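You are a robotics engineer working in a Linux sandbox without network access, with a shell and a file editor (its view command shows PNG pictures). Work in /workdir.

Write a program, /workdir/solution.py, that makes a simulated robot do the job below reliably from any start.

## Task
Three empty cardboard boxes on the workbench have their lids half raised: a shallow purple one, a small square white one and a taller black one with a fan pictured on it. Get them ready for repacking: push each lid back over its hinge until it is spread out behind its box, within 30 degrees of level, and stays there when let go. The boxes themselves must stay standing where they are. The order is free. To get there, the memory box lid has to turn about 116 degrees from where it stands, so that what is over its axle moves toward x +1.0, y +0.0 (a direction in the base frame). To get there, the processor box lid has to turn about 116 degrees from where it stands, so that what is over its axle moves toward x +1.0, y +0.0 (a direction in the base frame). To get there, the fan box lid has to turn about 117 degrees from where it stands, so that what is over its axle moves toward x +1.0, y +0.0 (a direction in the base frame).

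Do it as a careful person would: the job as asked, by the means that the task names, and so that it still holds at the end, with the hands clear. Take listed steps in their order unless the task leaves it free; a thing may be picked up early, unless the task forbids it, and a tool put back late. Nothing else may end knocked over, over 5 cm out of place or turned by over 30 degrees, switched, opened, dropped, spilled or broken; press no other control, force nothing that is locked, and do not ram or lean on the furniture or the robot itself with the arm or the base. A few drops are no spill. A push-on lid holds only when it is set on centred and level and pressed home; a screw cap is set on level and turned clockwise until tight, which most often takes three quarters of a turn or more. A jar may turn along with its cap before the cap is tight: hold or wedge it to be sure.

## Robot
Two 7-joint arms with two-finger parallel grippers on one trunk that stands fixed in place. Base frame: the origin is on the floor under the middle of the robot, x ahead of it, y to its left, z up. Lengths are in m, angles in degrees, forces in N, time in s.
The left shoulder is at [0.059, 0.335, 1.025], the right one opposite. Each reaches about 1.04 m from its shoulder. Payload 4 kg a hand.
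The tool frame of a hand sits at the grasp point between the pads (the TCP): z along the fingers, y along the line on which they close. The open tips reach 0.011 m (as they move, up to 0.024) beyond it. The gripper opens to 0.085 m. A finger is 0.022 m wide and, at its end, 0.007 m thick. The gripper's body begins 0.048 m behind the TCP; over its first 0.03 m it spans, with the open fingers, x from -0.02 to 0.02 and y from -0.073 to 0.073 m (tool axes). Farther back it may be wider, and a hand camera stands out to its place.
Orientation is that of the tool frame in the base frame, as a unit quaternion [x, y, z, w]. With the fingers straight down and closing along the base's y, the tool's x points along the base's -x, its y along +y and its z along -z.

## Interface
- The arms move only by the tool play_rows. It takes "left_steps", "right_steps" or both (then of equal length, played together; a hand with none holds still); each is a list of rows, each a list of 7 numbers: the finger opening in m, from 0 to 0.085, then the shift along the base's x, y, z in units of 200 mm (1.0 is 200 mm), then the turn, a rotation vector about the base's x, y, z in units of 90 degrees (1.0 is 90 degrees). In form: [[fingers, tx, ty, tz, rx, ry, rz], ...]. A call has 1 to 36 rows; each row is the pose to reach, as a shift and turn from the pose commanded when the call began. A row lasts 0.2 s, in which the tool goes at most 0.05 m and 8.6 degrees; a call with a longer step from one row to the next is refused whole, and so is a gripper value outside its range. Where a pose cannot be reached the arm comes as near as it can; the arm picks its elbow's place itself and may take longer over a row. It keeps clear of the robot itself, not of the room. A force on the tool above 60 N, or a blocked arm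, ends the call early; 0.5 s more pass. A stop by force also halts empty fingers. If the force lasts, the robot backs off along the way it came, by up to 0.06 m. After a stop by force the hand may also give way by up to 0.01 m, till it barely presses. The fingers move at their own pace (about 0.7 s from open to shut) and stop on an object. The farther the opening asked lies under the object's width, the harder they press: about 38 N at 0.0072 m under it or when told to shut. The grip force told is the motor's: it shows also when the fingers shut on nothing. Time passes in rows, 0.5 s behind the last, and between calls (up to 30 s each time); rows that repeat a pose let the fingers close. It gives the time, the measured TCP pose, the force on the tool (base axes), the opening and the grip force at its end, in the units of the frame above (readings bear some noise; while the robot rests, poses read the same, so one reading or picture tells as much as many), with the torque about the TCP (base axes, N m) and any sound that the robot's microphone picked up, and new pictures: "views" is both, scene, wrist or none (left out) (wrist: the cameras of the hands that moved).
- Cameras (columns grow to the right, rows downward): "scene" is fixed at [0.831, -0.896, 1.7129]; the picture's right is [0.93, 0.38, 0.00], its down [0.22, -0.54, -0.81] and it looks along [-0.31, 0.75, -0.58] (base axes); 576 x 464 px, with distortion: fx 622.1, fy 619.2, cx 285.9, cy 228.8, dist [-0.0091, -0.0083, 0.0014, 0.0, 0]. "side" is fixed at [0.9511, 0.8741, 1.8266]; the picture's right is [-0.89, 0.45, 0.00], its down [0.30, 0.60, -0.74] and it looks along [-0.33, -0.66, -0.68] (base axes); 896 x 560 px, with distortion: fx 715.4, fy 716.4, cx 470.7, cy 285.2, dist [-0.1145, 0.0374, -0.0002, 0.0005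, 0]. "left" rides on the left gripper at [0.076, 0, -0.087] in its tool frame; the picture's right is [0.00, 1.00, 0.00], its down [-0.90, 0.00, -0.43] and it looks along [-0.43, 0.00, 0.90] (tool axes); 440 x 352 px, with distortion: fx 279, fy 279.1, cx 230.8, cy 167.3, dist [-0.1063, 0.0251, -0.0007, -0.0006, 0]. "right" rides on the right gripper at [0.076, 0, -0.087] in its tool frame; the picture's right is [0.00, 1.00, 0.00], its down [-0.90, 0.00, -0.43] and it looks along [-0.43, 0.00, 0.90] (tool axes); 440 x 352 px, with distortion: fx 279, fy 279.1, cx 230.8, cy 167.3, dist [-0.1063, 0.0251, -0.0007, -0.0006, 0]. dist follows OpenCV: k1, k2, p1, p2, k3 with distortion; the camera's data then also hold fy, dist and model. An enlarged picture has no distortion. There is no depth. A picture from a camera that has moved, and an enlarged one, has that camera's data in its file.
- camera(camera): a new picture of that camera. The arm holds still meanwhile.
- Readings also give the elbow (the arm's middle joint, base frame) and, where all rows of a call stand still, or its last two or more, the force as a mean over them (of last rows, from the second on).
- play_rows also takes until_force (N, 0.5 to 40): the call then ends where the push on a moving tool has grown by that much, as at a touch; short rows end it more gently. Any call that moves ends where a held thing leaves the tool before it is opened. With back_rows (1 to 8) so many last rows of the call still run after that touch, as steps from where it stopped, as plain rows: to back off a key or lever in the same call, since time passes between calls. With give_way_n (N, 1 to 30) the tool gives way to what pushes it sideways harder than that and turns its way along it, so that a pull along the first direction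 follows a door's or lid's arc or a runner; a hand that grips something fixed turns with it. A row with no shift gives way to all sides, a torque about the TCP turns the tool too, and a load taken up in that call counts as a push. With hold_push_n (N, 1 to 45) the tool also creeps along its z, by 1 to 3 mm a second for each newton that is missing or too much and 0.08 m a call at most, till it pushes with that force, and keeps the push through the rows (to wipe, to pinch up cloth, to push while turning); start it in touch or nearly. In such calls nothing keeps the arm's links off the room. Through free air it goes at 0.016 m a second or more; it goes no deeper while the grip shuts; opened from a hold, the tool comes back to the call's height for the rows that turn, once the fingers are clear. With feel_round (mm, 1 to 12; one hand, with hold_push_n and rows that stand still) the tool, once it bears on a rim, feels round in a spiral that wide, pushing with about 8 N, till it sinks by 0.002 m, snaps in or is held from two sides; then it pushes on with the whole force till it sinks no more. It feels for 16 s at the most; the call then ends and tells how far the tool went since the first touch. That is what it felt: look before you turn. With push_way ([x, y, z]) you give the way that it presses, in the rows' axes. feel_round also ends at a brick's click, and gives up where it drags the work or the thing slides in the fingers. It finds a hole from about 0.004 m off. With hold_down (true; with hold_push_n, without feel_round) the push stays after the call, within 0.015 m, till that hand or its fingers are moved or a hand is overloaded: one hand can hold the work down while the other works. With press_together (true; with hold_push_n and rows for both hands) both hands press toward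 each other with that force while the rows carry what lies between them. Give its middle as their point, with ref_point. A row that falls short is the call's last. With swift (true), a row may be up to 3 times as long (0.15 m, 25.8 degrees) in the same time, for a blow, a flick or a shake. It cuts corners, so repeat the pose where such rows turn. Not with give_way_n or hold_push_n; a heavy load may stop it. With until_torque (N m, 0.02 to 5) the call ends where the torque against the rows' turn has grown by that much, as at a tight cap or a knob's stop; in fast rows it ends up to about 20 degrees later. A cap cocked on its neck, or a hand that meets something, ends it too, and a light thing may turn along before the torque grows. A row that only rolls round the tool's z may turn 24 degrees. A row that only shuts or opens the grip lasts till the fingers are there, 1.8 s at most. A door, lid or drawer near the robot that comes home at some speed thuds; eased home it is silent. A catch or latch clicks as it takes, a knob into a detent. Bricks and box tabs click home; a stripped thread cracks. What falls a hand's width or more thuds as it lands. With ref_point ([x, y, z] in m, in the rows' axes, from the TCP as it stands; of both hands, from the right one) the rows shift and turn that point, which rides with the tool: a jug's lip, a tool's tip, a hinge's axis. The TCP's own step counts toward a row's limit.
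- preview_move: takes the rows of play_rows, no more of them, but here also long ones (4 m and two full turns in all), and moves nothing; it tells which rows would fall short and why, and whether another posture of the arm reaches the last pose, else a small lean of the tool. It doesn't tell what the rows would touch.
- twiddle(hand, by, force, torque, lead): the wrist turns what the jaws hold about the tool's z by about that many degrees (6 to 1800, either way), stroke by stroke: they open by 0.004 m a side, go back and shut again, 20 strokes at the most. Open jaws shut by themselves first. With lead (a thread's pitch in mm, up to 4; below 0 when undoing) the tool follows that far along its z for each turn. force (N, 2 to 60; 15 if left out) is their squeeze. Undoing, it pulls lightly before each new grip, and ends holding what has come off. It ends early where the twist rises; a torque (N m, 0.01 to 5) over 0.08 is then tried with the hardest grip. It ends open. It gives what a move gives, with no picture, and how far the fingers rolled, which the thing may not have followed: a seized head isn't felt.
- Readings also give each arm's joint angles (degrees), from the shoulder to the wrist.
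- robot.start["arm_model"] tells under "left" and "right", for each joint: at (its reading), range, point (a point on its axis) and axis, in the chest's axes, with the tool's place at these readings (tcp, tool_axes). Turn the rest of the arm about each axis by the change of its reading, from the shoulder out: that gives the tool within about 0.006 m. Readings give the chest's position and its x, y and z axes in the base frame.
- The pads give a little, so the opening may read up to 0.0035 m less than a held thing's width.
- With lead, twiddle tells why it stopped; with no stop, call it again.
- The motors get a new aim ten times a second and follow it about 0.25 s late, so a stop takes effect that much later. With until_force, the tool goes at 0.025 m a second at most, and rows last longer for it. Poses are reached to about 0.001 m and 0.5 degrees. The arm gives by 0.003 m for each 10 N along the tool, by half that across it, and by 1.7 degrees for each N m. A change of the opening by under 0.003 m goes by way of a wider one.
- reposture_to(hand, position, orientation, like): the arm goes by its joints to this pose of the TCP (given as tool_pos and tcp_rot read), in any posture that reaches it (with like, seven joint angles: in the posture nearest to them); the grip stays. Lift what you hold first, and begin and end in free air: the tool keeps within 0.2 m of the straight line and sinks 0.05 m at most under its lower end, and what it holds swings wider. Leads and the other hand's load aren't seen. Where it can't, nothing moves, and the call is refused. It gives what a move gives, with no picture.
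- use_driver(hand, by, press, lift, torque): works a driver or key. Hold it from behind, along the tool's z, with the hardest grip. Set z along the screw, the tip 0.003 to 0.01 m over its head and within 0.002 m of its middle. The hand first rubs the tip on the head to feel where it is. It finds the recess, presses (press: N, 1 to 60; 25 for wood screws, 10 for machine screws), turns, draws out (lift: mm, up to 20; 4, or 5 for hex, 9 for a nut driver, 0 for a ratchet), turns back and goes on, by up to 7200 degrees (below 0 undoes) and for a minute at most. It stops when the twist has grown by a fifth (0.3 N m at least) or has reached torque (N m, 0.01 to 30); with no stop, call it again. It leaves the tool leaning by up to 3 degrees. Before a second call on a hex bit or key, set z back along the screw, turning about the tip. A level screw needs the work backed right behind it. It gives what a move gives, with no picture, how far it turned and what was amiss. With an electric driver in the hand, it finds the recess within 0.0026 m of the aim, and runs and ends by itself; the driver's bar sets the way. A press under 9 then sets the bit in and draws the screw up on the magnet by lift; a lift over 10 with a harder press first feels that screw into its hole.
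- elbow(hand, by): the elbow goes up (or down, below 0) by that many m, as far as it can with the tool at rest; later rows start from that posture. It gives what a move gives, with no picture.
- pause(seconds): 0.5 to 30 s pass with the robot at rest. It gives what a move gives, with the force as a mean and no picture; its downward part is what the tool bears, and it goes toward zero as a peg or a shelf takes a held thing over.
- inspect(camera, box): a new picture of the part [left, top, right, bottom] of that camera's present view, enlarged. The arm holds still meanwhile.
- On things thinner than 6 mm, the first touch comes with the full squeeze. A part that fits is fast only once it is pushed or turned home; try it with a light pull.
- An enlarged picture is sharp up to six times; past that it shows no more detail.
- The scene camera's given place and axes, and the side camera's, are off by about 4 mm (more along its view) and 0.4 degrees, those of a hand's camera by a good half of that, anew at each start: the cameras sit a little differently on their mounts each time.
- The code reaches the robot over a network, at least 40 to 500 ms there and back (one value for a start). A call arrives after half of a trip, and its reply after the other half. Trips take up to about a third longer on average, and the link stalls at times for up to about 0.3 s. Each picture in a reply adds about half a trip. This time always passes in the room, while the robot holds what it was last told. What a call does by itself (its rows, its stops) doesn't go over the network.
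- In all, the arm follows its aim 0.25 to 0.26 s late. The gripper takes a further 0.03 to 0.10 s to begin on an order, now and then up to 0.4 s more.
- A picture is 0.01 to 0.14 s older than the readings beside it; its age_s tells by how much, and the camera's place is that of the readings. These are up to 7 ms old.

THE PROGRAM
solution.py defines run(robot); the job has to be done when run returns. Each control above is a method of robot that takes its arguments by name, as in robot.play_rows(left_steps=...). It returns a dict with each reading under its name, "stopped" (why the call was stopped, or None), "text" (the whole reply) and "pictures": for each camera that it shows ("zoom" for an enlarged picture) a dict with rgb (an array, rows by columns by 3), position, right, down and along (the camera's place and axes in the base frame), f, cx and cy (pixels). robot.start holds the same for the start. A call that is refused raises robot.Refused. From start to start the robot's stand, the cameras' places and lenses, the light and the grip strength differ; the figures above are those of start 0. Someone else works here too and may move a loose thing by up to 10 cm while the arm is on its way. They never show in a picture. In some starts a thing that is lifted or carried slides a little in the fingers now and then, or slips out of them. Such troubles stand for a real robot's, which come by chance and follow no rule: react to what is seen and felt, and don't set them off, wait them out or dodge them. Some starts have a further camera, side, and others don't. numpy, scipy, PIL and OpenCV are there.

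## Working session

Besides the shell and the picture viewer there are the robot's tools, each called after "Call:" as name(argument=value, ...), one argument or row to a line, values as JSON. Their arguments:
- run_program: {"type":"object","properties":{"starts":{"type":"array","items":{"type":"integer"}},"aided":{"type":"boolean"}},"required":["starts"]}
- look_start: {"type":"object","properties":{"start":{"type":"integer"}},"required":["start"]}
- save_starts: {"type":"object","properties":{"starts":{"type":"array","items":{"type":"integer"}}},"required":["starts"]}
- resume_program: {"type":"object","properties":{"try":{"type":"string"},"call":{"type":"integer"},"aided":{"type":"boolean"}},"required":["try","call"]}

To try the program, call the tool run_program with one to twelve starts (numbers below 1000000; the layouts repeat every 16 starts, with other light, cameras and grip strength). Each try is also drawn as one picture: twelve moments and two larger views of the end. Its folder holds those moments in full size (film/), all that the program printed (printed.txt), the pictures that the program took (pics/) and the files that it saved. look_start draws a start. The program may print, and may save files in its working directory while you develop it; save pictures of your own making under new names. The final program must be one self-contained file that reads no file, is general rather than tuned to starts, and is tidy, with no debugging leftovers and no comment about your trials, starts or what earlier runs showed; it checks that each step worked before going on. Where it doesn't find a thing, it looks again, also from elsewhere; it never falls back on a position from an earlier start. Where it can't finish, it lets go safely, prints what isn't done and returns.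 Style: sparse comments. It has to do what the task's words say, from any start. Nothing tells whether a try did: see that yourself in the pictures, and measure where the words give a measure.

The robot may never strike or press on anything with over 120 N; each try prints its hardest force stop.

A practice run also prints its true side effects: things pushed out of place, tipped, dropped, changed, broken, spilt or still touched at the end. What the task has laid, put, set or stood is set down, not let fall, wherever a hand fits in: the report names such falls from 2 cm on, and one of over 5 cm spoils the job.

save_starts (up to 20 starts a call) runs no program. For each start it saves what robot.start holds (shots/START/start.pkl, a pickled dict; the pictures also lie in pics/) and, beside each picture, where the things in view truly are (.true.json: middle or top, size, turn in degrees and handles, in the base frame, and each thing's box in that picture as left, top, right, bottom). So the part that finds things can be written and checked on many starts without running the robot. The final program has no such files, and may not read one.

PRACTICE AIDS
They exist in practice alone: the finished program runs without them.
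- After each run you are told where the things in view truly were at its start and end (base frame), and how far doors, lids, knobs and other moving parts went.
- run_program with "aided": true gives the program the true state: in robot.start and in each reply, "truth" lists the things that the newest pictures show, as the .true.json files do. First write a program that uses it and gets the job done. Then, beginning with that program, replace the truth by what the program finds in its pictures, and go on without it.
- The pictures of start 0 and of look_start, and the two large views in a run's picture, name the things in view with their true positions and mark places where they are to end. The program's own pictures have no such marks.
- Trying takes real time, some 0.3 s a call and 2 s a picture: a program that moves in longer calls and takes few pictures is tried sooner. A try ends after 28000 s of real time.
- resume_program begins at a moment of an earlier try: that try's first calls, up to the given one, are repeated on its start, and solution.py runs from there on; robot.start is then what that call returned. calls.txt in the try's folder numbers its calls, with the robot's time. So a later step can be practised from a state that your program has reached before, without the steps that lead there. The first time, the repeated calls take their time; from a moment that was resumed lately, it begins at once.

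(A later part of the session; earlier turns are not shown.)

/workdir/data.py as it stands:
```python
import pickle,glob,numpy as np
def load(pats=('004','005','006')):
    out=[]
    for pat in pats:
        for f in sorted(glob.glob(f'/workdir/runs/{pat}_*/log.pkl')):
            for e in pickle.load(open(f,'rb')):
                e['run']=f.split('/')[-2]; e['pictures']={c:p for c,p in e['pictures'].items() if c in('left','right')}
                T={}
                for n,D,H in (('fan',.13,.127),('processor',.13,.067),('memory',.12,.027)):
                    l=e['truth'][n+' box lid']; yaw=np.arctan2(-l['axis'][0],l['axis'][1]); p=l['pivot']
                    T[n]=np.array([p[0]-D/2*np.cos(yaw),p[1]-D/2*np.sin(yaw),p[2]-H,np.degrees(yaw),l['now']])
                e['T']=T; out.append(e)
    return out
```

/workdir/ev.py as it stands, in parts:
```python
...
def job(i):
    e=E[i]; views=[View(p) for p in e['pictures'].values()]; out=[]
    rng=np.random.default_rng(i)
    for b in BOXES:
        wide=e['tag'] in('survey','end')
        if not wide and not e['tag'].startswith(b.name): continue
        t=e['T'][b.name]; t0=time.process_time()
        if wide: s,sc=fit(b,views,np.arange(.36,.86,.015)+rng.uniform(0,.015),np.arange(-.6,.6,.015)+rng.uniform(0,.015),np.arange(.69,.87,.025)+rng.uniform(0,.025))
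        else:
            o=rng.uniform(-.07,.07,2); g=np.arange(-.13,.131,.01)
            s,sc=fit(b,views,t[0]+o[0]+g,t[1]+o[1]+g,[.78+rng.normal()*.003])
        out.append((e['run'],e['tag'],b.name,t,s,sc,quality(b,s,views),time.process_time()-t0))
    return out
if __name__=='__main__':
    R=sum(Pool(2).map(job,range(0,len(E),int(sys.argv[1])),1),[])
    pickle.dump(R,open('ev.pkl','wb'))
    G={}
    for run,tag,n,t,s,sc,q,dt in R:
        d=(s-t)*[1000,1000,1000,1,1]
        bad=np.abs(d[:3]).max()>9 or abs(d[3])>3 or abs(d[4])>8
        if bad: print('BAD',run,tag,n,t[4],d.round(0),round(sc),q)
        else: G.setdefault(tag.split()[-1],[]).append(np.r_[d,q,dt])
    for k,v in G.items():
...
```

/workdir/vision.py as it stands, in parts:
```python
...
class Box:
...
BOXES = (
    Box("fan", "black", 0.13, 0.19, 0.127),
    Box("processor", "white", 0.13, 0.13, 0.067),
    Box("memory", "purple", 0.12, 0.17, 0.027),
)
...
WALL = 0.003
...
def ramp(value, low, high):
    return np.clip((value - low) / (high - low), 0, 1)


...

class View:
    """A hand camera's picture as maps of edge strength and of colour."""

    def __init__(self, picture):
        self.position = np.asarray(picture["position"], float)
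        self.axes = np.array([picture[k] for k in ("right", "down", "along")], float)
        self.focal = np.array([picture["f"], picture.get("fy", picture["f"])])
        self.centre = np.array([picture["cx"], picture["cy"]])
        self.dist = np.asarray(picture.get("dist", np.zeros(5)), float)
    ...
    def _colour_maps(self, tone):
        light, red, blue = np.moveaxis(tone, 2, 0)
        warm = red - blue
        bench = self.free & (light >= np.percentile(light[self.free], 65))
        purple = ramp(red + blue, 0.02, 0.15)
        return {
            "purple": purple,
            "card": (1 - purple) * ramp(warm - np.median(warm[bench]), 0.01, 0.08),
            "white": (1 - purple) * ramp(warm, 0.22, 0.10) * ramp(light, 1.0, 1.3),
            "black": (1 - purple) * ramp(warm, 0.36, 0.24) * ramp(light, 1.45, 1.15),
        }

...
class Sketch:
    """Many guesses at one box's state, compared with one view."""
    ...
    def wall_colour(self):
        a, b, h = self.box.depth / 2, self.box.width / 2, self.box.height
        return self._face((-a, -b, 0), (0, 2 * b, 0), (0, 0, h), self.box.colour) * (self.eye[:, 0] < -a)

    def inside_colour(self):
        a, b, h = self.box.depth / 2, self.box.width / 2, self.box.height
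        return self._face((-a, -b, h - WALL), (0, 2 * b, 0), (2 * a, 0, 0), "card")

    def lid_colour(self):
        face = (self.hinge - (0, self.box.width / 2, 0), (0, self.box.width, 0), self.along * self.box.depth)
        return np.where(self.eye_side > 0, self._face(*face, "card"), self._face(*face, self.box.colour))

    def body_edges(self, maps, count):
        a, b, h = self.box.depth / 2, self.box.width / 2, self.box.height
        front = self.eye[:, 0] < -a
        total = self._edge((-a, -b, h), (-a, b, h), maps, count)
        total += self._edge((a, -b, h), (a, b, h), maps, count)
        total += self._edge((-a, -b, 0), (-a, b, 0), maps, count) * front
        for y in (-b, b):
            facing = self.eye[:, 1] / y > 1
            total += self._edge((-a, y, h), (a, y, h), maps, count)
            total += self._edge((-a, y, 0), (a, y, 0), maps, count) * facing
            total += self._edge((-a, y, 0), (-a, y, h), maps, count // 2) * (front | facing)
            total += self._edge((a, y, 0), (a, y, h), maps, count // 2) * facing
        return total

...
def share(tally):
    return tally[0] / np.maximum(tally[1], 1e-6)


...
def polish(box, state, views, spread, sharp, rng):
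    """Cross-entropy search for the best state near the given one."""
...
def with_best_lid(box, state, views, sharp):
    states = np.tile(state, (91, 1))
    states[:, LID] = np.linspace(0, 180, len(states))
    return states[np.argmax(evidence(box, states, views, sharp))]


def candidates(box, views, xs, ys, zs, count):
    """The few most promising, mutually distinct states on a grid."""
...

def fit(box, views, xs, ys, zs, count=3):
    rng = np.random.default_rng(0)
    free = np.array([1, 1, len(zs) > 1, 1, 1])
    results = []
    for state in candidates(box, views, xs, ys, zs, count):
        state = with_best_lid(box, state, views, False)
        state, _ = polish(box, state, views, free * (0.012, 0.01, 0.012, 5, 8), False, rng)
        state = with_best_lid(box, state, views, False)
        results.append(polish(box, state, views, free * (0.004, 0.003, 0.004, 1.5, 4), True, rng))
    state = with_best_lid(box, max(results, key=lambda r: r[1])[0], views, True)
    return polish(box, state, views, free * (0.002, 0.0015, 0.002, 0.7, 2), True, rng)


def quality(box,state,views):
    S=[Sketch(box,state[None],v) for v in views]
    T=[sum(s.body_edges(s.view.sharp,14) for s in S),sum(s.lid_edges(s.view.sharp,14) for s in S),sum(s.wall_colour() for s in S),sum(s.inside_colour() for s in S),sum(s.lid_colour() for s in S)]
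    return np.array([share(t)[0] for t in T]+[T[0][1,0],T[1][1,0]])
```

View /workdir/z.png

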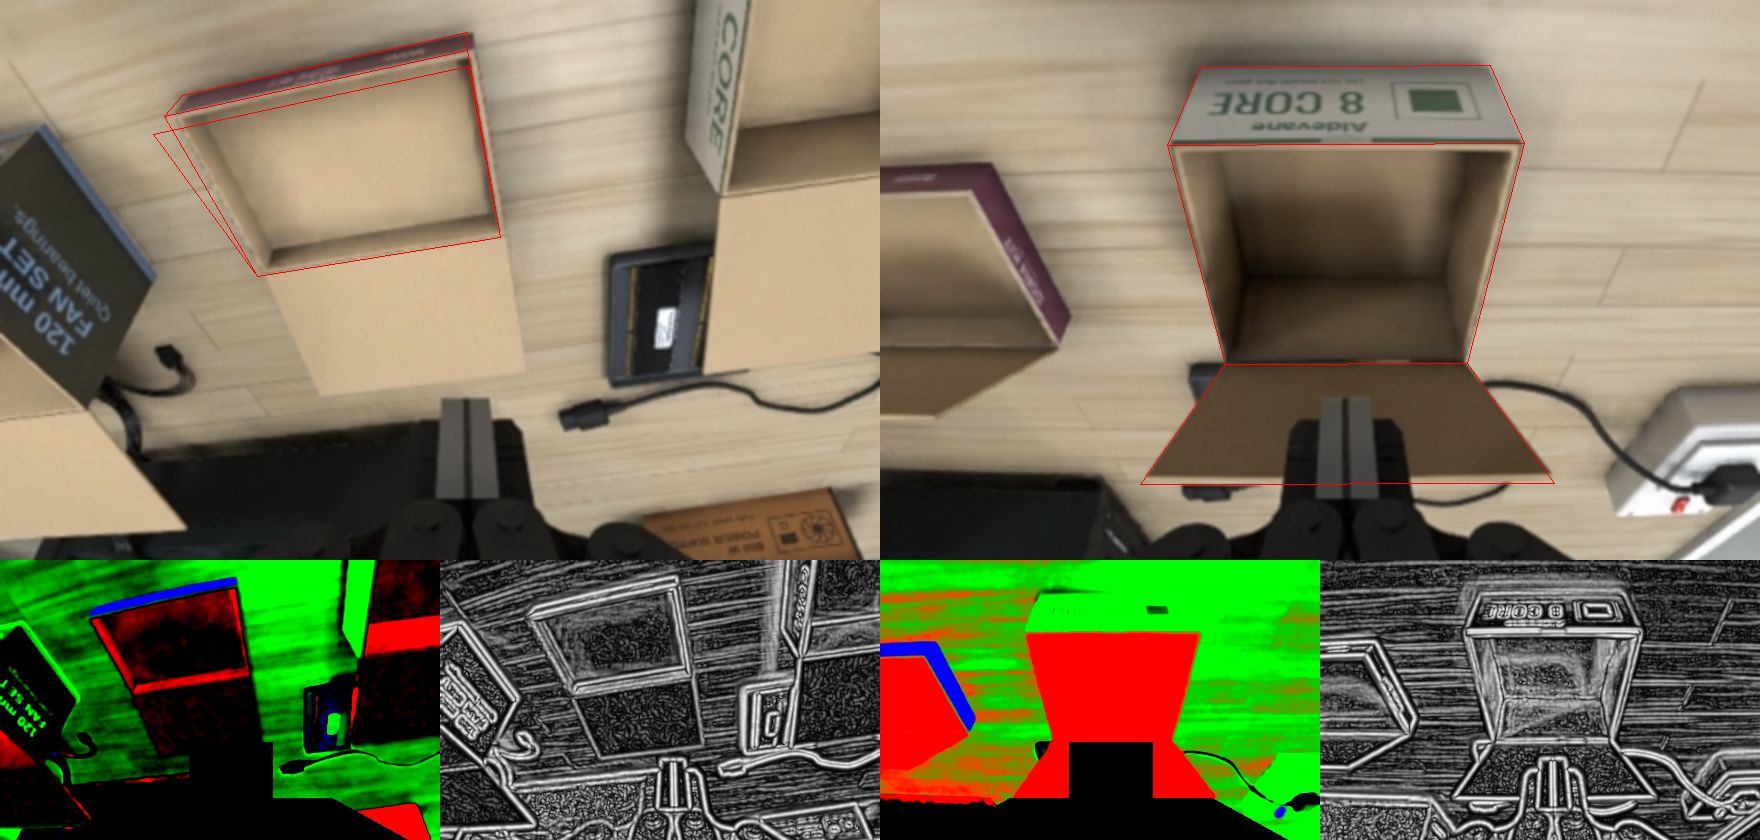

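```bash
cd /workdir; python - <<'E'
s=open('vision.py').read()
s=s.replace("bench = self.free & (light >= np.percentile(light[self.free], 65))","bench = np.percentile(warm[self.free & (light >= np.median(light[self.free]))], 30)")
s=s.replace("ramp(warm - np.median(warm[bench]), 0.01, 0.08)","ramp(warm - bench, 0.02, 0.09)")
s=s.replace('''    def body_edges(self, maps, count):
        a, b, h = self.box.depth / 2, self.box.width / 2, self.box.height''','''    def body_edges(self, maps, count):
        a, b, h = self.box.depth / 2, (self.box.width - WALL) / 2, self.box.height''')
open('vision.py','w').write(s)
s=open('ev.py').read()
s=s.replace("        out.append((e['run'],e['tag'],b.name,t,s,sc,quality(b,s,views),time.process_time()-t0))","""        out.append((e['run'],e['tag'],b.name,t,s,sc,quality(b,s,views),time.process_time()-t0))
        if wide and i%2==0:
            ys=np.arange(-.6,.6,.015); ys=ys[np.abs(ys-t[1])>.1]
            s,sc=fit(b,views,np.arange(.36,.86,.015),ys,np.arange(.70,.87,.04))
            if abs(s[1]-t[1])>.04: out.append((e['run'],'neg',b.name,t,s,sc,quality(b,s,views),0))
        if not wide and i%2==0:
            an=rng.uniform(0,6.28); g=np.arange(-.03,.031,.01); o=.1*np.array([np.cos(an),np.sin(an)])
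            s,sc=fit(b,views,t[0]+o[0]+g,t[1]+o[1]+g,[.78])
            if np.linalg.norm(s[:2]-t[:2])>.02: out.append((e['run'],'negc',b.name,t,s,sc,quality(b,s,views),0))""")
s=s.replace("        if bad:","        if tag.startswith('neg'): N.append((q[0],tag,n,d.round(0),round(sc),q))\n        elif bad:").replace("G={}","G={};N=[]")
s=s.replace("max()>9","max()>12").replace("np.r_[d,q,dt]","np.r_[d,np.where((t[4]<5)&np.isin(np.arange(7),[1,3,6]),999,q),sc,dt]")
s+="    for x in sorted(N,key=lambda x:-x[0])[:12]: print(*x[1:])\n"
open('ev.py','w').write(s)
E
time python ev.py 1
```

```text
Still running in the background as job /tmp/bash_jobs.1000/54d9182c9fb7 (pid 1821).
```

```bash
cat /tmp/bash_jobs.1000/54d9182c9fb7/std*
```

```text
real	10m35.265s
user	19m31.988s
sys	0m28.069s
BAD 004_start8 survey processor 53.9 [  4.   2. -14.   0.   2.] 240 [  0.65   0.78   0.99   1.     1.   356.02 108.26]
BAD 005_start15 survey processor -0.0 [-12.  -7.  21.  -0.   0.] 123 [  0.53   0.     0.99   0.     0.45 424.13   0.  ]
BAD 005_start15 end processor -0.0 [-12.  -7.  20.  -0.   0.] 145 [  0.6    0.     0.99   0.     0.45 398.92   0.  ]
BAD 006_start15 survey processor 53.9 [  1.  -1. -13.   1.   6.] 239 [  0.63   0.61   0.99   1.     0.12 490.74 103.82]
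BAD 006_start5 processor mid processor 122.2 [-3. -2.  3. -1.  9.] 291 [  0.62   0.51   0.99   1.     1.   497.18 169.11]
BAD 006_start7 fan odd fan 53.0 [-1. -2. -3. -1. 19.] 311 [  0.71   0.42   0.92   1.     0.39 526.38 301.03]
BAD 006_start7 fan look fan 53.0 [-8. -0.  3.  0.  9.] 436 [  0.72   0.49   0.98   1.     0.67 657.64 263.12]
survey 45 mean [ 0.92 -1.64 -4.64  0.14  1.31] max [ 7.81  7.6  10.82  1.35  5.64] minq [  0.59   0.4    0.78   0.96   0.03 353.79  16.51 214.47] t 6.4
look 44 mean [-1.34 -1.03  1.1   0.1   0.15] max [9.17 4.74 7.72 0.84 2.48] minq [  0.56   0.72   0.9    1.     0.42 484.7  171.15 160.64] t 1.3
pre 45 mean [-0.47 -0.66  0.31  0.15  0.34] max [8.65 5.45 7.99 1.79 2.41] minq [  0.51   0.52   0.77   1.     0.37 602.   134.37 267.66] t 1.3
after 45 mean [-0.74 -1.86 -0.48  0.07 -0.84] max [8.   6.1  7.66 0.94 6.23] minq [  0.54   0.39   0.92   0.91   0.4  481.91  22.72 170.11] t 1.3
end 44 mean [ 0.57 -1.65 -3.91 -0.04 -1.37] max [ 7.84  5.82 10.48  1.22  3.37] minq [  0.62   0.44   0.77   0.97   0.89 353.35 131.65 244.05] t 6.0
mid 26 mean [ 0.38 -1.64 -0.63  0.26  0.54] max [8.78 5.84 6.32 0.96 4.56] minq [  0.58   0.4    0.95   1.     0.41 481.22 130.48 171.74] t 1.3
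odd 23 mean [ 0.68 -1.14  0.71  0.09  0.13] max [4.23 5.5  7.01 1.29 2.74] minq [  0.58   0.45   0.81   0.87   0.61 471.55  38.5  222.1 ] t 1.2
oddafter 24 mean [ 0.2  -1.4   0.6   0.05  0.31] max [5.96 6.03 5.61 1.86 6.43] minq [  0.56   0.48   0.75   0.91   0.69 413.81  91.96 263.87] t 1.2
negc processor [-127.    9.    0.   -0.  -44.] 136 [  0.87   0.     0.     0.     1.   161.35   0.  ]
neg processor [-178. -890.   98.   44. -168.] 7 [ 0.84  0.    0.    0.    0.   13.85  0.  ]
negc fan [-129.   23.   -0.    0. -167.] 99 [  0.83   0.     0.     0.     0.75 156.7    0.  ]
negc fan [-133.   13.    0.   -0.  -53.] 176 [  0.76   0.     0.     0.     0.83 334.79   0.  ]
negc memory [-123.   -6.   -0.    0.  125.] 222 [  0.73   0.65   0.     0.     0.9  172.68 308.69]
negc fan [-93.   2.   0.  -1.   5.] 88 [  0.69   0.     0.     0.     0.88 144.72   0.  ]
negc processor [-129.   15.    0.   -3.  -41.] 47 [  0.67   0.1    0.     0.     0.69 118.01   4.49]
neg memory [-224.  531.  -51.    0.   19.] 60 [  0.63   0.65   0.     0.     0.75 133.91  75.49]
neg memory [-221.  536.  -59.    1.  -97.] 62 [  0.63   0.64   0.     0.     0.7  146.66  73.62]
negc memory [-136.   -7.   -0.    0.    6.] 155 [  0.59   0.55   0.     0.     1.   218.5  265.34]
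negc memory [-130.    2.   -0.    0.  118.] 165 [  0.58   0.5    0.     0.01   1.   250.66 311.62]
neg processor [-213.  165.    5.   -1. -170.] 48 [  0.57   0.     0.     0.     0.98 124.07   0.  ]
```

```bash
cd /workdir; python show.py "006_start7:fan odd" "006_start5:processor mid"; python -c "
import pickle,numpy as np
np.set_printoptions(precision=2,suppress=True,linewidth=200)
R=pickle.load(open('ev.pkl','rb'))
N=[r for r in R if r[1].startswith('neg') and r[6][2]>0.5 and r[6][5]>250]
print(len(N),'of',sum(r[1].startswith('neg') for r in R))
for r in sorted(N,key=lambda r:-r[6][0])[:6]: print(r[1],r[2],(r[4]-r[3]).round(2),r[6])
"
```

```text
37 of 104
neg fan [   0.3     0.19    0.05    0.84 -168.  ] [  0.57   0.     1.     0.     0.   268.98   0.  ]
negc processor [ 0.   -0.03 -0.   -0.25  5.44] [  0.54   0.     0.97   0.     0.5  330.07   0.  ]
neg fan [-0.14  0.49  0.08  0.26  4.22] [  0.51   0.39   0.98   0.6    0.27 634.82  72.54]
neg fan [   0.31    0.2     0.05    0.84 -167.37] [  0.49   0.     1.     0.     1.   280.97   0.  ]
neg fan [0.2  0.16 0.11 2.64 0.  ] [  0.48   0.     1.     0.     1.   347.11   0.  ]
neg fan [  -0.16    0.49    0.09   -0.25 -161.07] [  0.47   0.     0.97   0.     0.   564.75   0.  ]
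```

View /workdir/z.png

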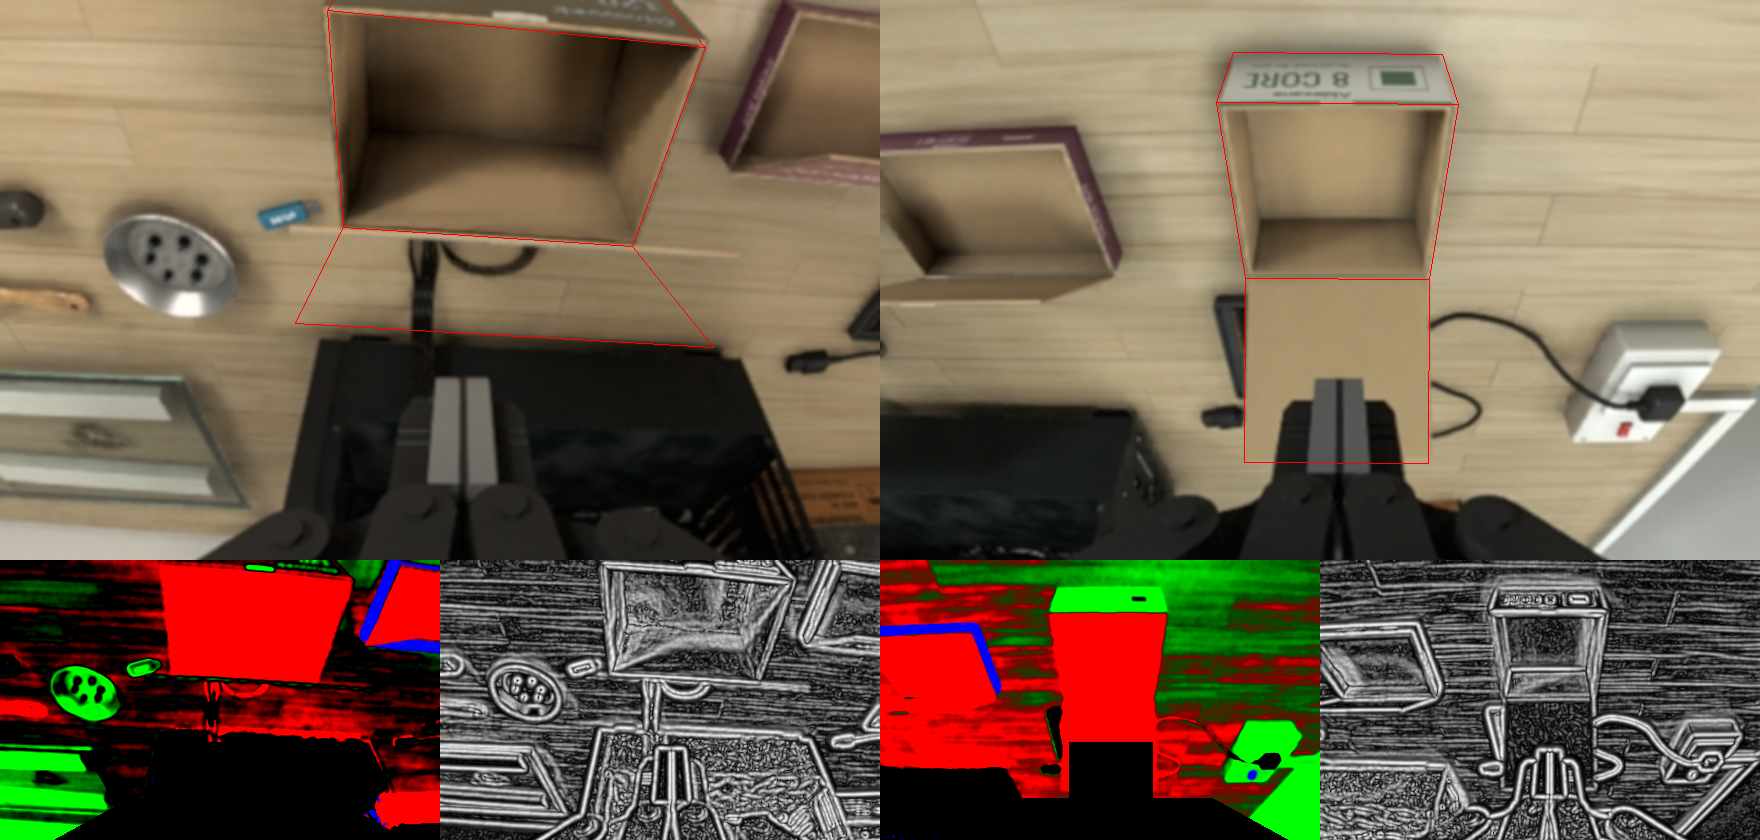

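```bash
cd /workdir; cat > bias.py <<'E'
import os
os.environ['OMP_NUM_THREADS']='1';os.environ['OPENBLAS_NUM_THREADS']='1'
from data import *
import vision
from vision import *
from multiprocessing import Pool
np.set_printoptions(precision=1,suppress=True,linewidth=200)
E=[e for e in load(('004','006')) if e['tag']=='survey']
def job(arg):
    dw,dd,dh=arg; out=[]
    for e in E:
        views=[View(p) for p in e['pictures'].values()]; rng=np.random.default_rng(0); row=[]
        for b in BOXES:
            t=e['T'][b.name]; bb=Box(b.name,b.colour,b.depth+dd,b.width+dw,b.height+dh)
            s,_=polish(bb,t,views,np.array((.005,.004,.006,1.5,3)),True,rng); s,sc=polish(bb,s,views,np.array((.003,.002,.003,.7,2)),True,rng)
            row.append(np.r_[(s-t)*[1000,1000,1000,1,1],sc])
        out.append(row)
    out=np.array(out); z=np.median(out[:,:,2],1)
    return arg,out.mean(0).ravel(),z.mean().round(1),z.std().round(1)
for r in Pool(2).map(job,[(0,0,0),(-.002,0,0),(0,-.002,0),(-.002,-.002,0),(.003,0,0),(0,0,-.002)]): print(*r)
E
time python bias.py
```

```text
(0, 0, 0) [  0.7  -1.6  -4.3  -0.3   0.9 494.5   1.   -1.   -5.6   0.6   1.4 255.1   0.6  -1.1  -3.4  -0.1   1.2 474.5] -4.0 3.1
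(-0.002, 0, 0) [  0.8  -1.3  -4.5  -0.4   1.  485.    0.6  -1.3  -5.1   0.6   1.6 249.9  -0.   -1.1  -2.2  -0.1   1.1 464.4] -3.5 3.1
(0, -0.002, 0) [  0.1  -1.3  -3.6  -0.2   1.6 489.1   0.3  -1.1  -4.6   0.7   2.4 256.1  -0.4  -1.1  -2.9  -0.2   1.8 466.4] -3.3 2.5
(-0.002, -0.002, 0) [  0.5  -1.1  -4.2  -0.3   1.4 478.7  -0.8  -1.5  -2.9   0.6   2.  252.2  -1.   -1.3  -1.6  -0.1   1.6 457.6] -2.9 3.4
(0.003, 0, 0) [  0.5  -1.9  -3.7  -0.1   0.9 490.3   2.1  -0.5  -7.9   0.7   1.8 252.7   1.2  -1.   -4.6  -0.1   1.3 476.8] -4.4 3.0
(0, 0, -0.002) [  0.5  -1.5  -2.4  -0.3   1.  494.    1.2  -0.8  -4.5   0.6   2.2 254.2   0.1  -1.   -1.5   0.    1.4 480.4] -2.4 3.1
real	1m36.610s
user	3m4.783s
sys	0m2.219s
```

```bash
cd /workdir; cat > solution.py <<'E'
"""Push the half-raised lids of three boxes back until they lie spread out behind them.

Each box is found by fitting its outline and colours to the hand cameras' pictures.
The shut fingertips then go under its lid and follow the lid's arc over the hinge.
"""
from dataclasses import dataclass

import cv2
import numpy as np
from scipy.spatial.transform import Rotation


@dataclass(frozen=True)
class Box:
    name: str
    colour: str
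    depth: float
    width: float
    height: float


# Tallest first, so that no high lid stands beside the hand at the lower ones.
BOXES = (
    Box("fan", "black", 0.13, 0.19, 0.127),
    Box("processor", "white", 0.13, 0.13, 0.067),
    Box("memory", "purple", 0.12, 0.17, 0.027),
)
WALL = 0.003

# A box's state: the middle of its foot, its yaw, and its lid's angle (0 is shut, 180 level behind).
X, Y, Z, YAW, LID = range(5)
LID_LOW = 25
LID_HALF = 55
LID_SPREAD = 156
LID_PUSHED = 162

EDGE_BINS = 12
EDGE_PAR = 0.33

SIDE = {"left": 1, "right": -1}
SHOULDER = np.array([0.059, 0.335])
TIP_REACH = 0.024
TIP_HALF = 0.011
TILT = 24
UNDER_LID = 0.028
ENTRY_GAP = 0.025
GUARD_FORCE = 8
ELBOW_OUT = [-50.0, 22.0, -70.0, 85.0, 22.0, 85.0, 150.0]
LOOKOUTS = ((0.40, 0.21, 1.20, 16), (0.47, 0.36, 1.22, 14), (0.45, 0.15, 1.18, 24))
ROUNDS = 3
TRIES = 3


def ramp(value, low, high):
    return np.clip((value - low) / (high - low), 0, 1)


def tones(rgb):
    """Brightness, redness and blueness on a log scale."""
    red, green, blue = np.moveaxis(np.log(rgb), -1, 0)
    return np.stack([(red + green + blue) / 3, red - green, blue - green], -1)


E
python - <<'E'
v=open('vision.py').read()
s=open('solution.py').read()
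s+=v[v.index('class View:'):v.index('def fit(')]
s+='''def plausible(box, state, views):
    sketches = [Sketch(box, state[None], view) for view in views]
    outline = sum(s.body_edges(s.view.sharp, 14) for s in sketches)
    wall = share(sum(s.wall_colour() for s in sketches))
    if outline[1, 0] < 280 or wall < 0.6:
        return False
    if state[LID] < LID_LOW:
        return share(outline) > 0.52 and share(sum(s.lid_colour() for s in sketches)) > 0.3
    return share(outline) > 0.45 and share(sum(s.inside_colour() for s in sketches)) > 0.7


def find(box, views, xs, ys, zs):
    """The box's state within the given ranges, or None where the pictures don't show it."""
    rng = np.random.default_rng(0)
    free = np.array([1, 1, len(zs) > 1, 1, 1])
    results = []
    for state in candidates(box, views, xs, ys, zs, 3):
        state = with_best_lid(box, state, views, False)
        state, _ = polish(box, state, views, free * (0.012, 0.01, 0.012, 5, 8), False, rng)
        state = with_best_lid(box, state, views, False)
        results.append(polish(box, state, views, free * (0.004, 0.003, 0.004, 1.5, 4), True, rng))
    state = with_best_lid(box, max(results, key=lambda r: r[1])[0], views, True)
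    state, _ = polish(box, state, views, free * (0.002, 0.0015, 0.002, 0.7, 2), True, rng)
    return state if plausible(box, state, views) else None


def about_z(degrees):
    return Rotation.from_euler("z", degrees, degrees=True)


def pointing(tilt, heading=0.0):
    """The tool leaning from straight down toward a heading."""
    return about_z(heading) * Rotation.from_euler("y", 180 - tilt, degrees=True)


class Plan:
    """The tool poses for one box in a given state."""

    def __init__(self, box, state):
        self.box, self.state = box, state
        self.hand = "left" if state[Y] > -0.05 else "right"
        side = SIDE[self.hand]
        self.frame = about_z(state[YAW])
        self.hinge = state[:3] + self.frame.apply([box.depth / 2, 0, box.height])
        # Heading outward of the line from the shoulder keeps the last joint off its limit.
        bearing = np.degrees(np.arctan2(side * state[Y] - SHOULDER[1], state[X] - SHOULDER[0]))
        self.heading = side * max(side * state[YAW], bearing + 22)
        self.tool = pointing(TILT, self.heading)
        self.first = float(np.clip(state[LID], LID_LOW, LID_HALF))

    def viewpoint(self):
        return self.hinge + about_z(self.heading).apply([-0.18, 0, 0.22]), self.tool

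    def at_lid(self, angle, gap=0.0, back=0.0):
        """The fingertips at the lid's inner face, off it by gap and drawn back along the tool by back."""
        sin, cos = np.sin(np.radians(angle)), np.cos(np.radians(angle))
        along, inward = self.frame.apply([[-cos, 0, sin], [-sin, 0, -cos]])
        across, _, ahead = self.tool.as_matrix().T
        gap += TIP_HALF * abs(across @ inward)
        tip = self.hinge + along * (self.box.depth - UNDER_LID) + inward * gap
        return tip - ahead * (TIP_REACH + back), self.tool

    def ready(self):
        return self.at_lid(self.first, ENTRY_GAP, 0.07)

    def entry(self):
        return self.at_lid(self.first, ENTRY_GAP)

    def arc(self):
        return [self.at_lid(angle) for angle in np.linspace(self.first, LID_PUSHED, 24)]


class Arms:
    def __init__(self, robot):
        self.robot = robot
        self.reading = robot.start

    def pose(self, hand):
        return np.array(self.reading[f"{hand}_tool_pos"]), Rotation.from_quat(self.reading[f"{hand}_tcp_rot"])

    def is_at(self, hand, pose):
        position, rotation = self.pose(hand)
        return np.linalg.norm(position - pose[0]) < 0.01 and (rotation * pose[1].inv()).magnitude() < 0.1

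    def rows(self, hand, poses):
        position, rotation = self.pose(hand)
        rows = [[0, *(p - position) / 0.2, *(r * rotation.inv()).as_rotvec(degrees=True) / 90] for p, r in poses]
        return {f"{hand}_steps": np.array(rows).tolist()}

    def move(self, hand, way, step=0.035, **options):
        """Go straight from pose to pose with shut fingers; tells whether the last was reached."""
        poses = [self.pose(hand)]
        for goal, aim in way:
            position, rotation = poses[-1]
            turn = (aim * rotation.inv()).as_rotvec()
            count = 1 + int(max(np.linalg.norm(goal - position) / step, np.degrees(np.linalg.norm(turn)) / 6))
            for part in np.arange(1, count + 1) / count:
                poses.append((position + part * (goal - position), Rotation.from_rotvec(part * turn) * rotation))
        for first in range(1, len(poses), 36):
            batch = poses[first:first + 36]
            self.reading = self.robot.play_rows(**self.rows(hand, batch), **options)
            if self.reading["stopped"] or not self.is_at(hand, batch[-1]):
                return False
        return True

    def draw_back(self, hand, by):
        position, rotation = self.pose(hand)
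        return self.move(hand, [(position - rotation.apply([0, 0, by]), rotation)], 0.02)

    def to_lookout(self, hand, which=0):
        """High above the bench's edge, with the elbow out and so away from the shoulder's singularity."""
        x, y, z, tilt = LOOKOUTS[which]
        goal, aim = np.array([x, SIDE[hand] * y, z]), pointing(tilt)
        position, rotation = self.pose(hand)
        if position[2] < z - 0.08:
            self.move(hand, [(np.array([min(position[0], x + 0.1), position[1], z - 0.05]), rotation)])
        try:
            self.reading = self.robot.reposture_to(
                hand=hand, position=goal.tolist(), orientation=aim.as_quat().tolist(), like=ELBOW_OUT)
        except self.robot.Refused as refusal:
            print("DBG refused", refusal)
            self.move(hand, [(goal, aim)])
        print("DBG lookout", hand, self.reading[f"{hand}_joint angles"])

    def shut_fingers(self):
        still = [[0.0] * 7] * 2
        self.reading = self.robot.play_rows(left_steps=still, right_steps=still)

    def view(self, hand):
        return View(self.robot.camera(camera=hand)["pictures"][hand])


class Job:
    def __init__(self, robot):
        self.arms = Arms(robot)
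        self.bench = None
        self.states = {}
        self.done = set()

    def survey(self):
        """Find all boxes anew, from further lookouts where one is missing."""
        self.states = {}
        xs, ys = np.arange(0.36, 0.86, 0.015), np.arange(-0.6, 0.6, 0.015)
        for which in range(len(LOOKOUTS)):
            for hand in SIDE:
                if which or not self.arms.at_lookout(hand):
                    self.arms.to_lookout(hand, which)
            views = [self.arms.view(hand) for hand in SIDE]
            zs = np.arange(0.69, 0.88, 0.03) if self.bench is None else [self.bench]
            for box in BOXES:
                state = self.states.get(box)
                if state is None:
                    state = find(box, views, xs, ys, zs)
                if state is not None:
                    self.states[box] = state
                print("DBG survey", box.name, None if state is None else state.round(3))
            if len(self.states) == len(BOXES):
                break
        if self.bench is None and self.states:
            self.bench = np.median([state[Z] for state in self.states.values()])

    def look(self, plan, pose):
        """Go to a pose by the box and find it again, for it may have been moved."""
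        if not self.arms.move(plan.hand, [pose]):
            print("DBG short", self.arms.reading["stopped"], self.arms.reading[f"{plan.hand}_joint angles"])
            return None
        around = np.arange(-0.13, 0.135, 0.01)
        views = [self.arms.view(plan.hand)]
        state = find(plan.box, views, plan.state[X] + around, plan.state[Y] + around, [self.bench])
        print("DBG look", plan.box.name, None if state is None else state.round(3), self.arms.reading[f"{plan.hand}_joint angles"])
        return state

    def push(self, plan):
        entered = self.arms.move(plan.hand, [plan.ready(), plan.entry()], 0.01, until_force=GUARD_FORCE)
        if entered:
            ok = self.arms.move(plan.hand, plan.arc(), until_force=GUARD_FORCE)
            print("DBG push", ok, self.arms.reading["stopped"], self.arms.reading[f"{plan.hand}_joint angles"])
        self.arms.draw_back(plan.hand, 0.1)

    def open_lid(self, box):
        """Look, push and look again; tells whether the lid was seen to stay spread out."""
        plan = Plan(box, self.states[box])
        hand = plan.hand
        for tries in range(TRIES + 1):
            state = self.look(plan, plan.viewpoint())
            if state is None or state[LID] >= LID_SPREAD or state[LID] < LID_LOW or tries == TRIES:
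                break
            plan = Plan(box, state, hand)
            closer = self.look(plan, plan.ready())
            if closer is not None and unmoved(state, closer):
                self.push(Plan(box, closer, hand))
        self.arms.to_lookout(hand)
        return state is not None and state[LID] >= LID_SPREAD

    def run(self):
        self.arms.shut_fingers()
        self.survey()
        for _ in range(ROUNDS):
            for box in BOXES:
                if box not in self.done and box in self.states and self.open_lid(box):
                    self.done.add(box)
            self.survey()
            self.done -= {box for box, state in self.states.items() if state[LID] < LID_SPREAD}
            if len(self.done) == len(BOXES):
                return


def unmoved(before, after):
    change = np.abs(after - before)
    return change[:3].max() < 0.012 and change[YAW] < 6 and after[LID] > min(before[LID], LID_HALF) - 10


def run(robot):
    job = Job(robot)
    try:
        job.run()
    except robot.Refused as refusal:
        print(f"The robot refused a call: {refusal}")
    for box in BOXES:
        if box not in job.done:
            print(f"Not done: the {box.name} box's lid was not seen spread out.")
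'''
s=s.replace('''    def __init__(self, box, state):
        self.box, self.state = box, state
        self.hand = "left" if state[Y] > -0.05 else "right"
        side = SIDE[self.hand]''','''    def __init__(self, box, state, hand):
        self.box, self.state, self.hand = box, state, hand
        side = SIDE[hand]''')
s=s.replace('''        plan = Plan(box, self.states[box])
        hand = plan.hand
''','''        hand = "left" if self.states[box][Y] > -0.05 else "right"
        plan = Plan(box, self.states[box], hand)
''')
s=s.replace('''                if which or not self.arms.at_lookout(hand):
                    self.arms.to_lookout(hand, which)''','''                self.arms.to_lookout(hand, which)''')
s=s.replace('''        position, rotation = self.pose(hand)
        if position[2] < z - 0.08:''','''        if self.is_at(hand, (goal, aim)):
            return
        position, rotation = self.pose(hand)
        if position[2] < z - 0.08:''')
s=s.replace("return tally[0] / np.maximum(tally[1], 1e-6)","return tally[0, 0] / max(tally[1, 0], 1e-6)")
open('solution.py','w').write(s)
E
python -c "import solution"
```

```text
(no output)
```

Call:
run_program(
  starts=[3,10],
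)

```text
start 3: the program ran to its end; ended at 113 s after 39 calls; force stops 0; side effects: none; picture: runs/007_start3/film.png
truly, at the start (base frame, m): memory box lid middle [0.586, 0.08, 0.857], turned to 54.2 degrees (shut 0.0, open 170.0); processor box lid middle [0.548, 0.35, 0.9], turned to 53.9 degrees (shut 0.0, open 170.0); fan box lid middle [0.587, -0.2, 0.96], turned to 53.0 degrees (shut 0.0, open 170.0); fan box middle [0.56, -0.2, 0.843], turned -90.0 degrees; memory box middle [0.56, 0.08, 0.793], turned -90.0 degrees; spare plug latch middle [0.71, -0.146, 0.792], turned to -0.0 degrees (shut 0.0, open 14.0); spare eight-pin plug middle [0.708, -0.146, 0.785], turned -90.0 degrees
truly, at the end (base frame, m): memory box lid middle [0.679, 0.08, 0.816], turned to 170.0 degrees (shut 0.0, open 170.0); processor box lid middle [0.649, 0.35, 0.857], turned to 170.0 degrees (shut 0.0, open 170.0); fan box lid middle [0.689, -0.2, 0.917], turned to 170.0 degrees (shut 0.0, open 170.0); fan box middle [0.56, -0.2, 0.843], turned -90.0 degrees; processor box middle [0.52, 0.35, 0.813], turned -90.0 degrees
truly, parts that move: memory box lid turns from 0 (shut) to 170 (open) degrees: 54.2 at the start, 54.2 to 170 on the way, 170 at the end; processor box lid turns from 0 (shut) to 170 (open) degrees: 53.9 at the start, 53.9 to 170 on the way, 170 at the end; fan box lid turns from 0 (shut) to 170 (open) degrees: 53 at the start, 53 to 170 on the way, 170 at the end; spare plug latch turns from 0 (shut) to 14 (open) degrees: -0 at the start, -0 to -0 on the way, -0 at the end; six-pin plug latch turns from 0 (shut) to 14 (open) degrees: -0 at the start, -0 to -0 on the way, -0 at the end; power supply switch turns from -12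 (shut) to 12 (open) degrees: -12 at the start, -12 to -12 on the way, -12 at the end
DBG lookout left [-67.7, 11.5, -107.9, 82.8, 21.1, 87.9, 142.2]
DBG lookout right [-67.0, 11.2, -106.9, 82.5, 20.7, 88.2, 142.6]
DBG survey fan [ 0.553 -0.199  0.784 -0.761 52.519]
DBG survey processor [ 0.514  0.343  0.794 -0.551 52.468]
DBG survey memory [ 0.555  0.076  0.782 -0.389 58.   ]
DBG look fan [ 0.553 -0.197  0.784 -0.232 53.798] [-67.9, -0.1, -98.2, 95.7, 15.5, 65.6, 139.0]
DBG look fan [ 0.555 -0.198  0.784 -0.068 53.133] [-100.5, -14.9, -109.5, 101.8, -8.4, 50.3, 164.9]
DBG push True None [-148.6, -39.4, -146.5, 74.9, -19.6, 47.8, 175.4]
DBG look fan [  0.553  -0.197   0.784  -0.249 172.385] [-108.2, 0.2, -137.2, 96.1, 15.2, 64.7, 140.8]
DBG lookout right [-68.4, 11.2, -108.1, 82.8, 20.7, 87.8, 142.8]
DBG look processor [ 0.516  0.345  0.784  0.219 53.745] [-83.9, 11.4, -117.1, 109.3, 33.2, 65.3, 113.2]
DBG look processor [ 0.519  0.349  0.784 -1.083 52.912] [-55.5, 12.6, -74.5, 117.3, 38.5, 46.3, 116.1]
DBG push True None [-24.0, 45.0, -49.6, 88.9, 62.2, 53.0, 108.8]
DBG look processor [5.15000e-01 3.45000e-01 7.84000e-01 1.53000e-01 1.70679e+02] [-52.1, -11.2, -61.9, 110.5, 3.8, 54.9, 144.4]
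DBG lookout left [-35.4, -4.6, -53.2, 82.7, 1.1, 84.9, 162.0]
DBG look memory [ 0.556  0.076  0.784  0.085 53.832] [-0.5, 17.6, -58.5, 103.6, 41.1, 58.8, 105.8]
DBG look memory [ 5.5600e-01  7.9000e-02  7.8400e-01 -2.7000e-02  5.3771e+01] [4.5, 28.8, -49.7, 104.7, 53.7, 51.4, 99.4]
DBG push True None [5.4, 53.5, -42.1, 76.0, 60.6, 51.5, 115.2]
DBG look memory [5.55000e-01 7.60000e-02 7.84000e-01 2.34000e-01 1.72856e+02] [-0.9, 17.8, -59.4, 103.2, 41.5, 59.3, 105.4]
DBG lookout left [-40.5, -5.1, -57.5, 82.7, 0.8, 85.0, 162.4]
DBG survey fan [  0.553  -0.199   0.784  -0.216 168.47 ]
DBG survey processor [5.15000e-01 3.45000e-01 7.84000e-01 1.27000e-01 1.69173e+02]
DBG survey memory [ 5.53000e-01  7.70000e-02  7.84000e-01 -2.80000e-01  1.71268e+02]

start 10: the program ran to its end; ended at 127 s after 40 calls; force stops 0; side effects: none; picture: runs/007_start10/film.png
truly, at the start (base frame, m): memory box lid middle [0.636, 0.03, 0.857], turned to 54.2 degrees (shut 0.0, open 170.0); processor box lid middle [0.598, 0.3, 0.9], turned to 53.9 degrees (shut 0.0, open 170.0); fan box lid middle [0.637, -0.25, 0.96], turned to 53.0 degrees (shut 0.0, open 170.0)
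truly, at the end (base frame, m): memory box lid middle [0.729, 0.03, 0.816], turned to 170.0 degrees (shut 0.0, open 170.0); processor box lid middle [0.699, 0.3, 0.857], turned to 170.0 degrees (shut 0.0, open 170.0); fan box lid middle [0.739, -0.25, 0.917], turned to 170.0 degrees (shut 0.0, open 170.0); fan box middle [0.61, -0.25, 0.843], turned -90.0 degrees; processor box middle [0.57, 0.3, 0.813], turned -90.0 degrees
truly, parts that move: memory box lid turns from 0 (shut) to 170 (open) degrees: 54.2 at the start, 54.2 to 170 on the way, 170 at the end; processor box lid turns from 0 (shut) to 170 (open) degrees: 53.9 at the start, 53.9 to 170 on the way, 170 at the end; fan box lid turns from 0 (shut) to 170 (open) degrees: 53 at the start, 53 to 170 on the way, 170 at the end; spare plug latch turns from 0 (shut) to 14 (open) degrees: -0 at the start, -0 to -0 on the way, -0 at the end; six-pin plug latch turns from 0 (shut) to 14 (open) degrees: -0 at the start, -0 to -0 on the way, -0 at the end; power supply switch turns from -12 (shut) to 12 (open) degrees: -12 at the start, -12 to -12 on the way, -12 at the end
DBG lookout left [-67.0, 11.0, -106.6, 82.3, 20.5, 88.3, 142.7]
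DBG lookout right [-68.7, 11.2, -108.2, 82.9, 20.5, 87.7, 142.9]
DBG survey fan [ 0.613 -0.252  0.772 -1.073 54.244]
DBG survey processor [ 0.574  0.302  0.774  0.266 55.652]
DBG survey memory [ 6.1500e-01  2.9000e-02  7.7100e-01 -7.3000e-02  5.5503e+01]
DBG look fan [ 0.613 -0.252  0.772 -0.131 54.447] [-30.5, 16.5, -71.9, 89.8, 36.3, 71.9, 120.3]
DBG look fan [ 0.618 -0.251  0.772 -0.74  54.057] [-28.2, 24.8, -64.8, 95.8, 45.2, 61.7, 117.2]
DBG push True None [-10.2, 53.8, -51.5, 60.8, 59.0, 65.9, 127.5]
DBG look fan [  0.613  -0.252   0.772   0.242 166.137] [-30.8, 15.5, -70.9, 90.8, 35.4, 70.9, 121.0]
DBG lookout right [-67.7, 11.2, -107.6, 82.7, 20.7, 88.0, 142.7]
DBG look processor [ 0.575  0.304  0.772 -0.261 56.238] [-41.8, 11.2, -74.4, 104.9, 33.5, 59.5, 116.7]
DBG look processor [ 0.576  0.304  0.772 -0.226 56.936] [-35.1, 21.4, -62.9, 110.4, 48.0, 50.0, 109.7]
DBG push True None [-16.7, 51.3, -47.3, 77.1, 61.4, 55.1, 116.1]
DBG look processor [  0.575   0.301   0.772  -0.169 166.323] [-39.8, 11.3, -72.3, 105.0, 34.2, 59.3, 115.9]
DBG lookout left [-66.4, 12.6, -108.0, 82.8, 22.1, 88.2, 141.2]
DBG look memory [ 6.1800e-01  3.2000e-02  7.7200e-01 -2.4500e-01  5.6051e+01] [7.3, 31.1, -58.4, 90.9, 51.5, 67.5, 101.7]
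DBG look memory [ 6.1800e-01  3.3000e-02  7.7200e-01 -3.3300e-01  5.7318e+01] [7.1, 40.5, -53.0, 91.3, 60.9, 58.9, 99.8]
DBG push True None [11.0, 65.0, -47.0, 53.8, 63.4, 60.9, 124.1]
DBG look memory [ 6.17000e-01  3.10000e-02  7.72000e-01 -3.24000e-01  1.66401e+02] [5.3, 30.9, -59.8, 91.4, 52.0, 66.8, 102.5]
DBG lookout left [-68.5, 11.2, -108.3, 82.9, 20.8, 87.7, 142.4]
DBG survey fan [  0.615  -0.252   0.772  -0.186 166.63 ]
DBG survey processor [ 5.77000e-01  3.01000e-01  7.72000e-01 -1.67000e-01  1.68192e+02]
DBG survey memory [6.15000e-01 2.90000e-02 7.72000e-01 5.20000e-02 1.67539e+02]
```

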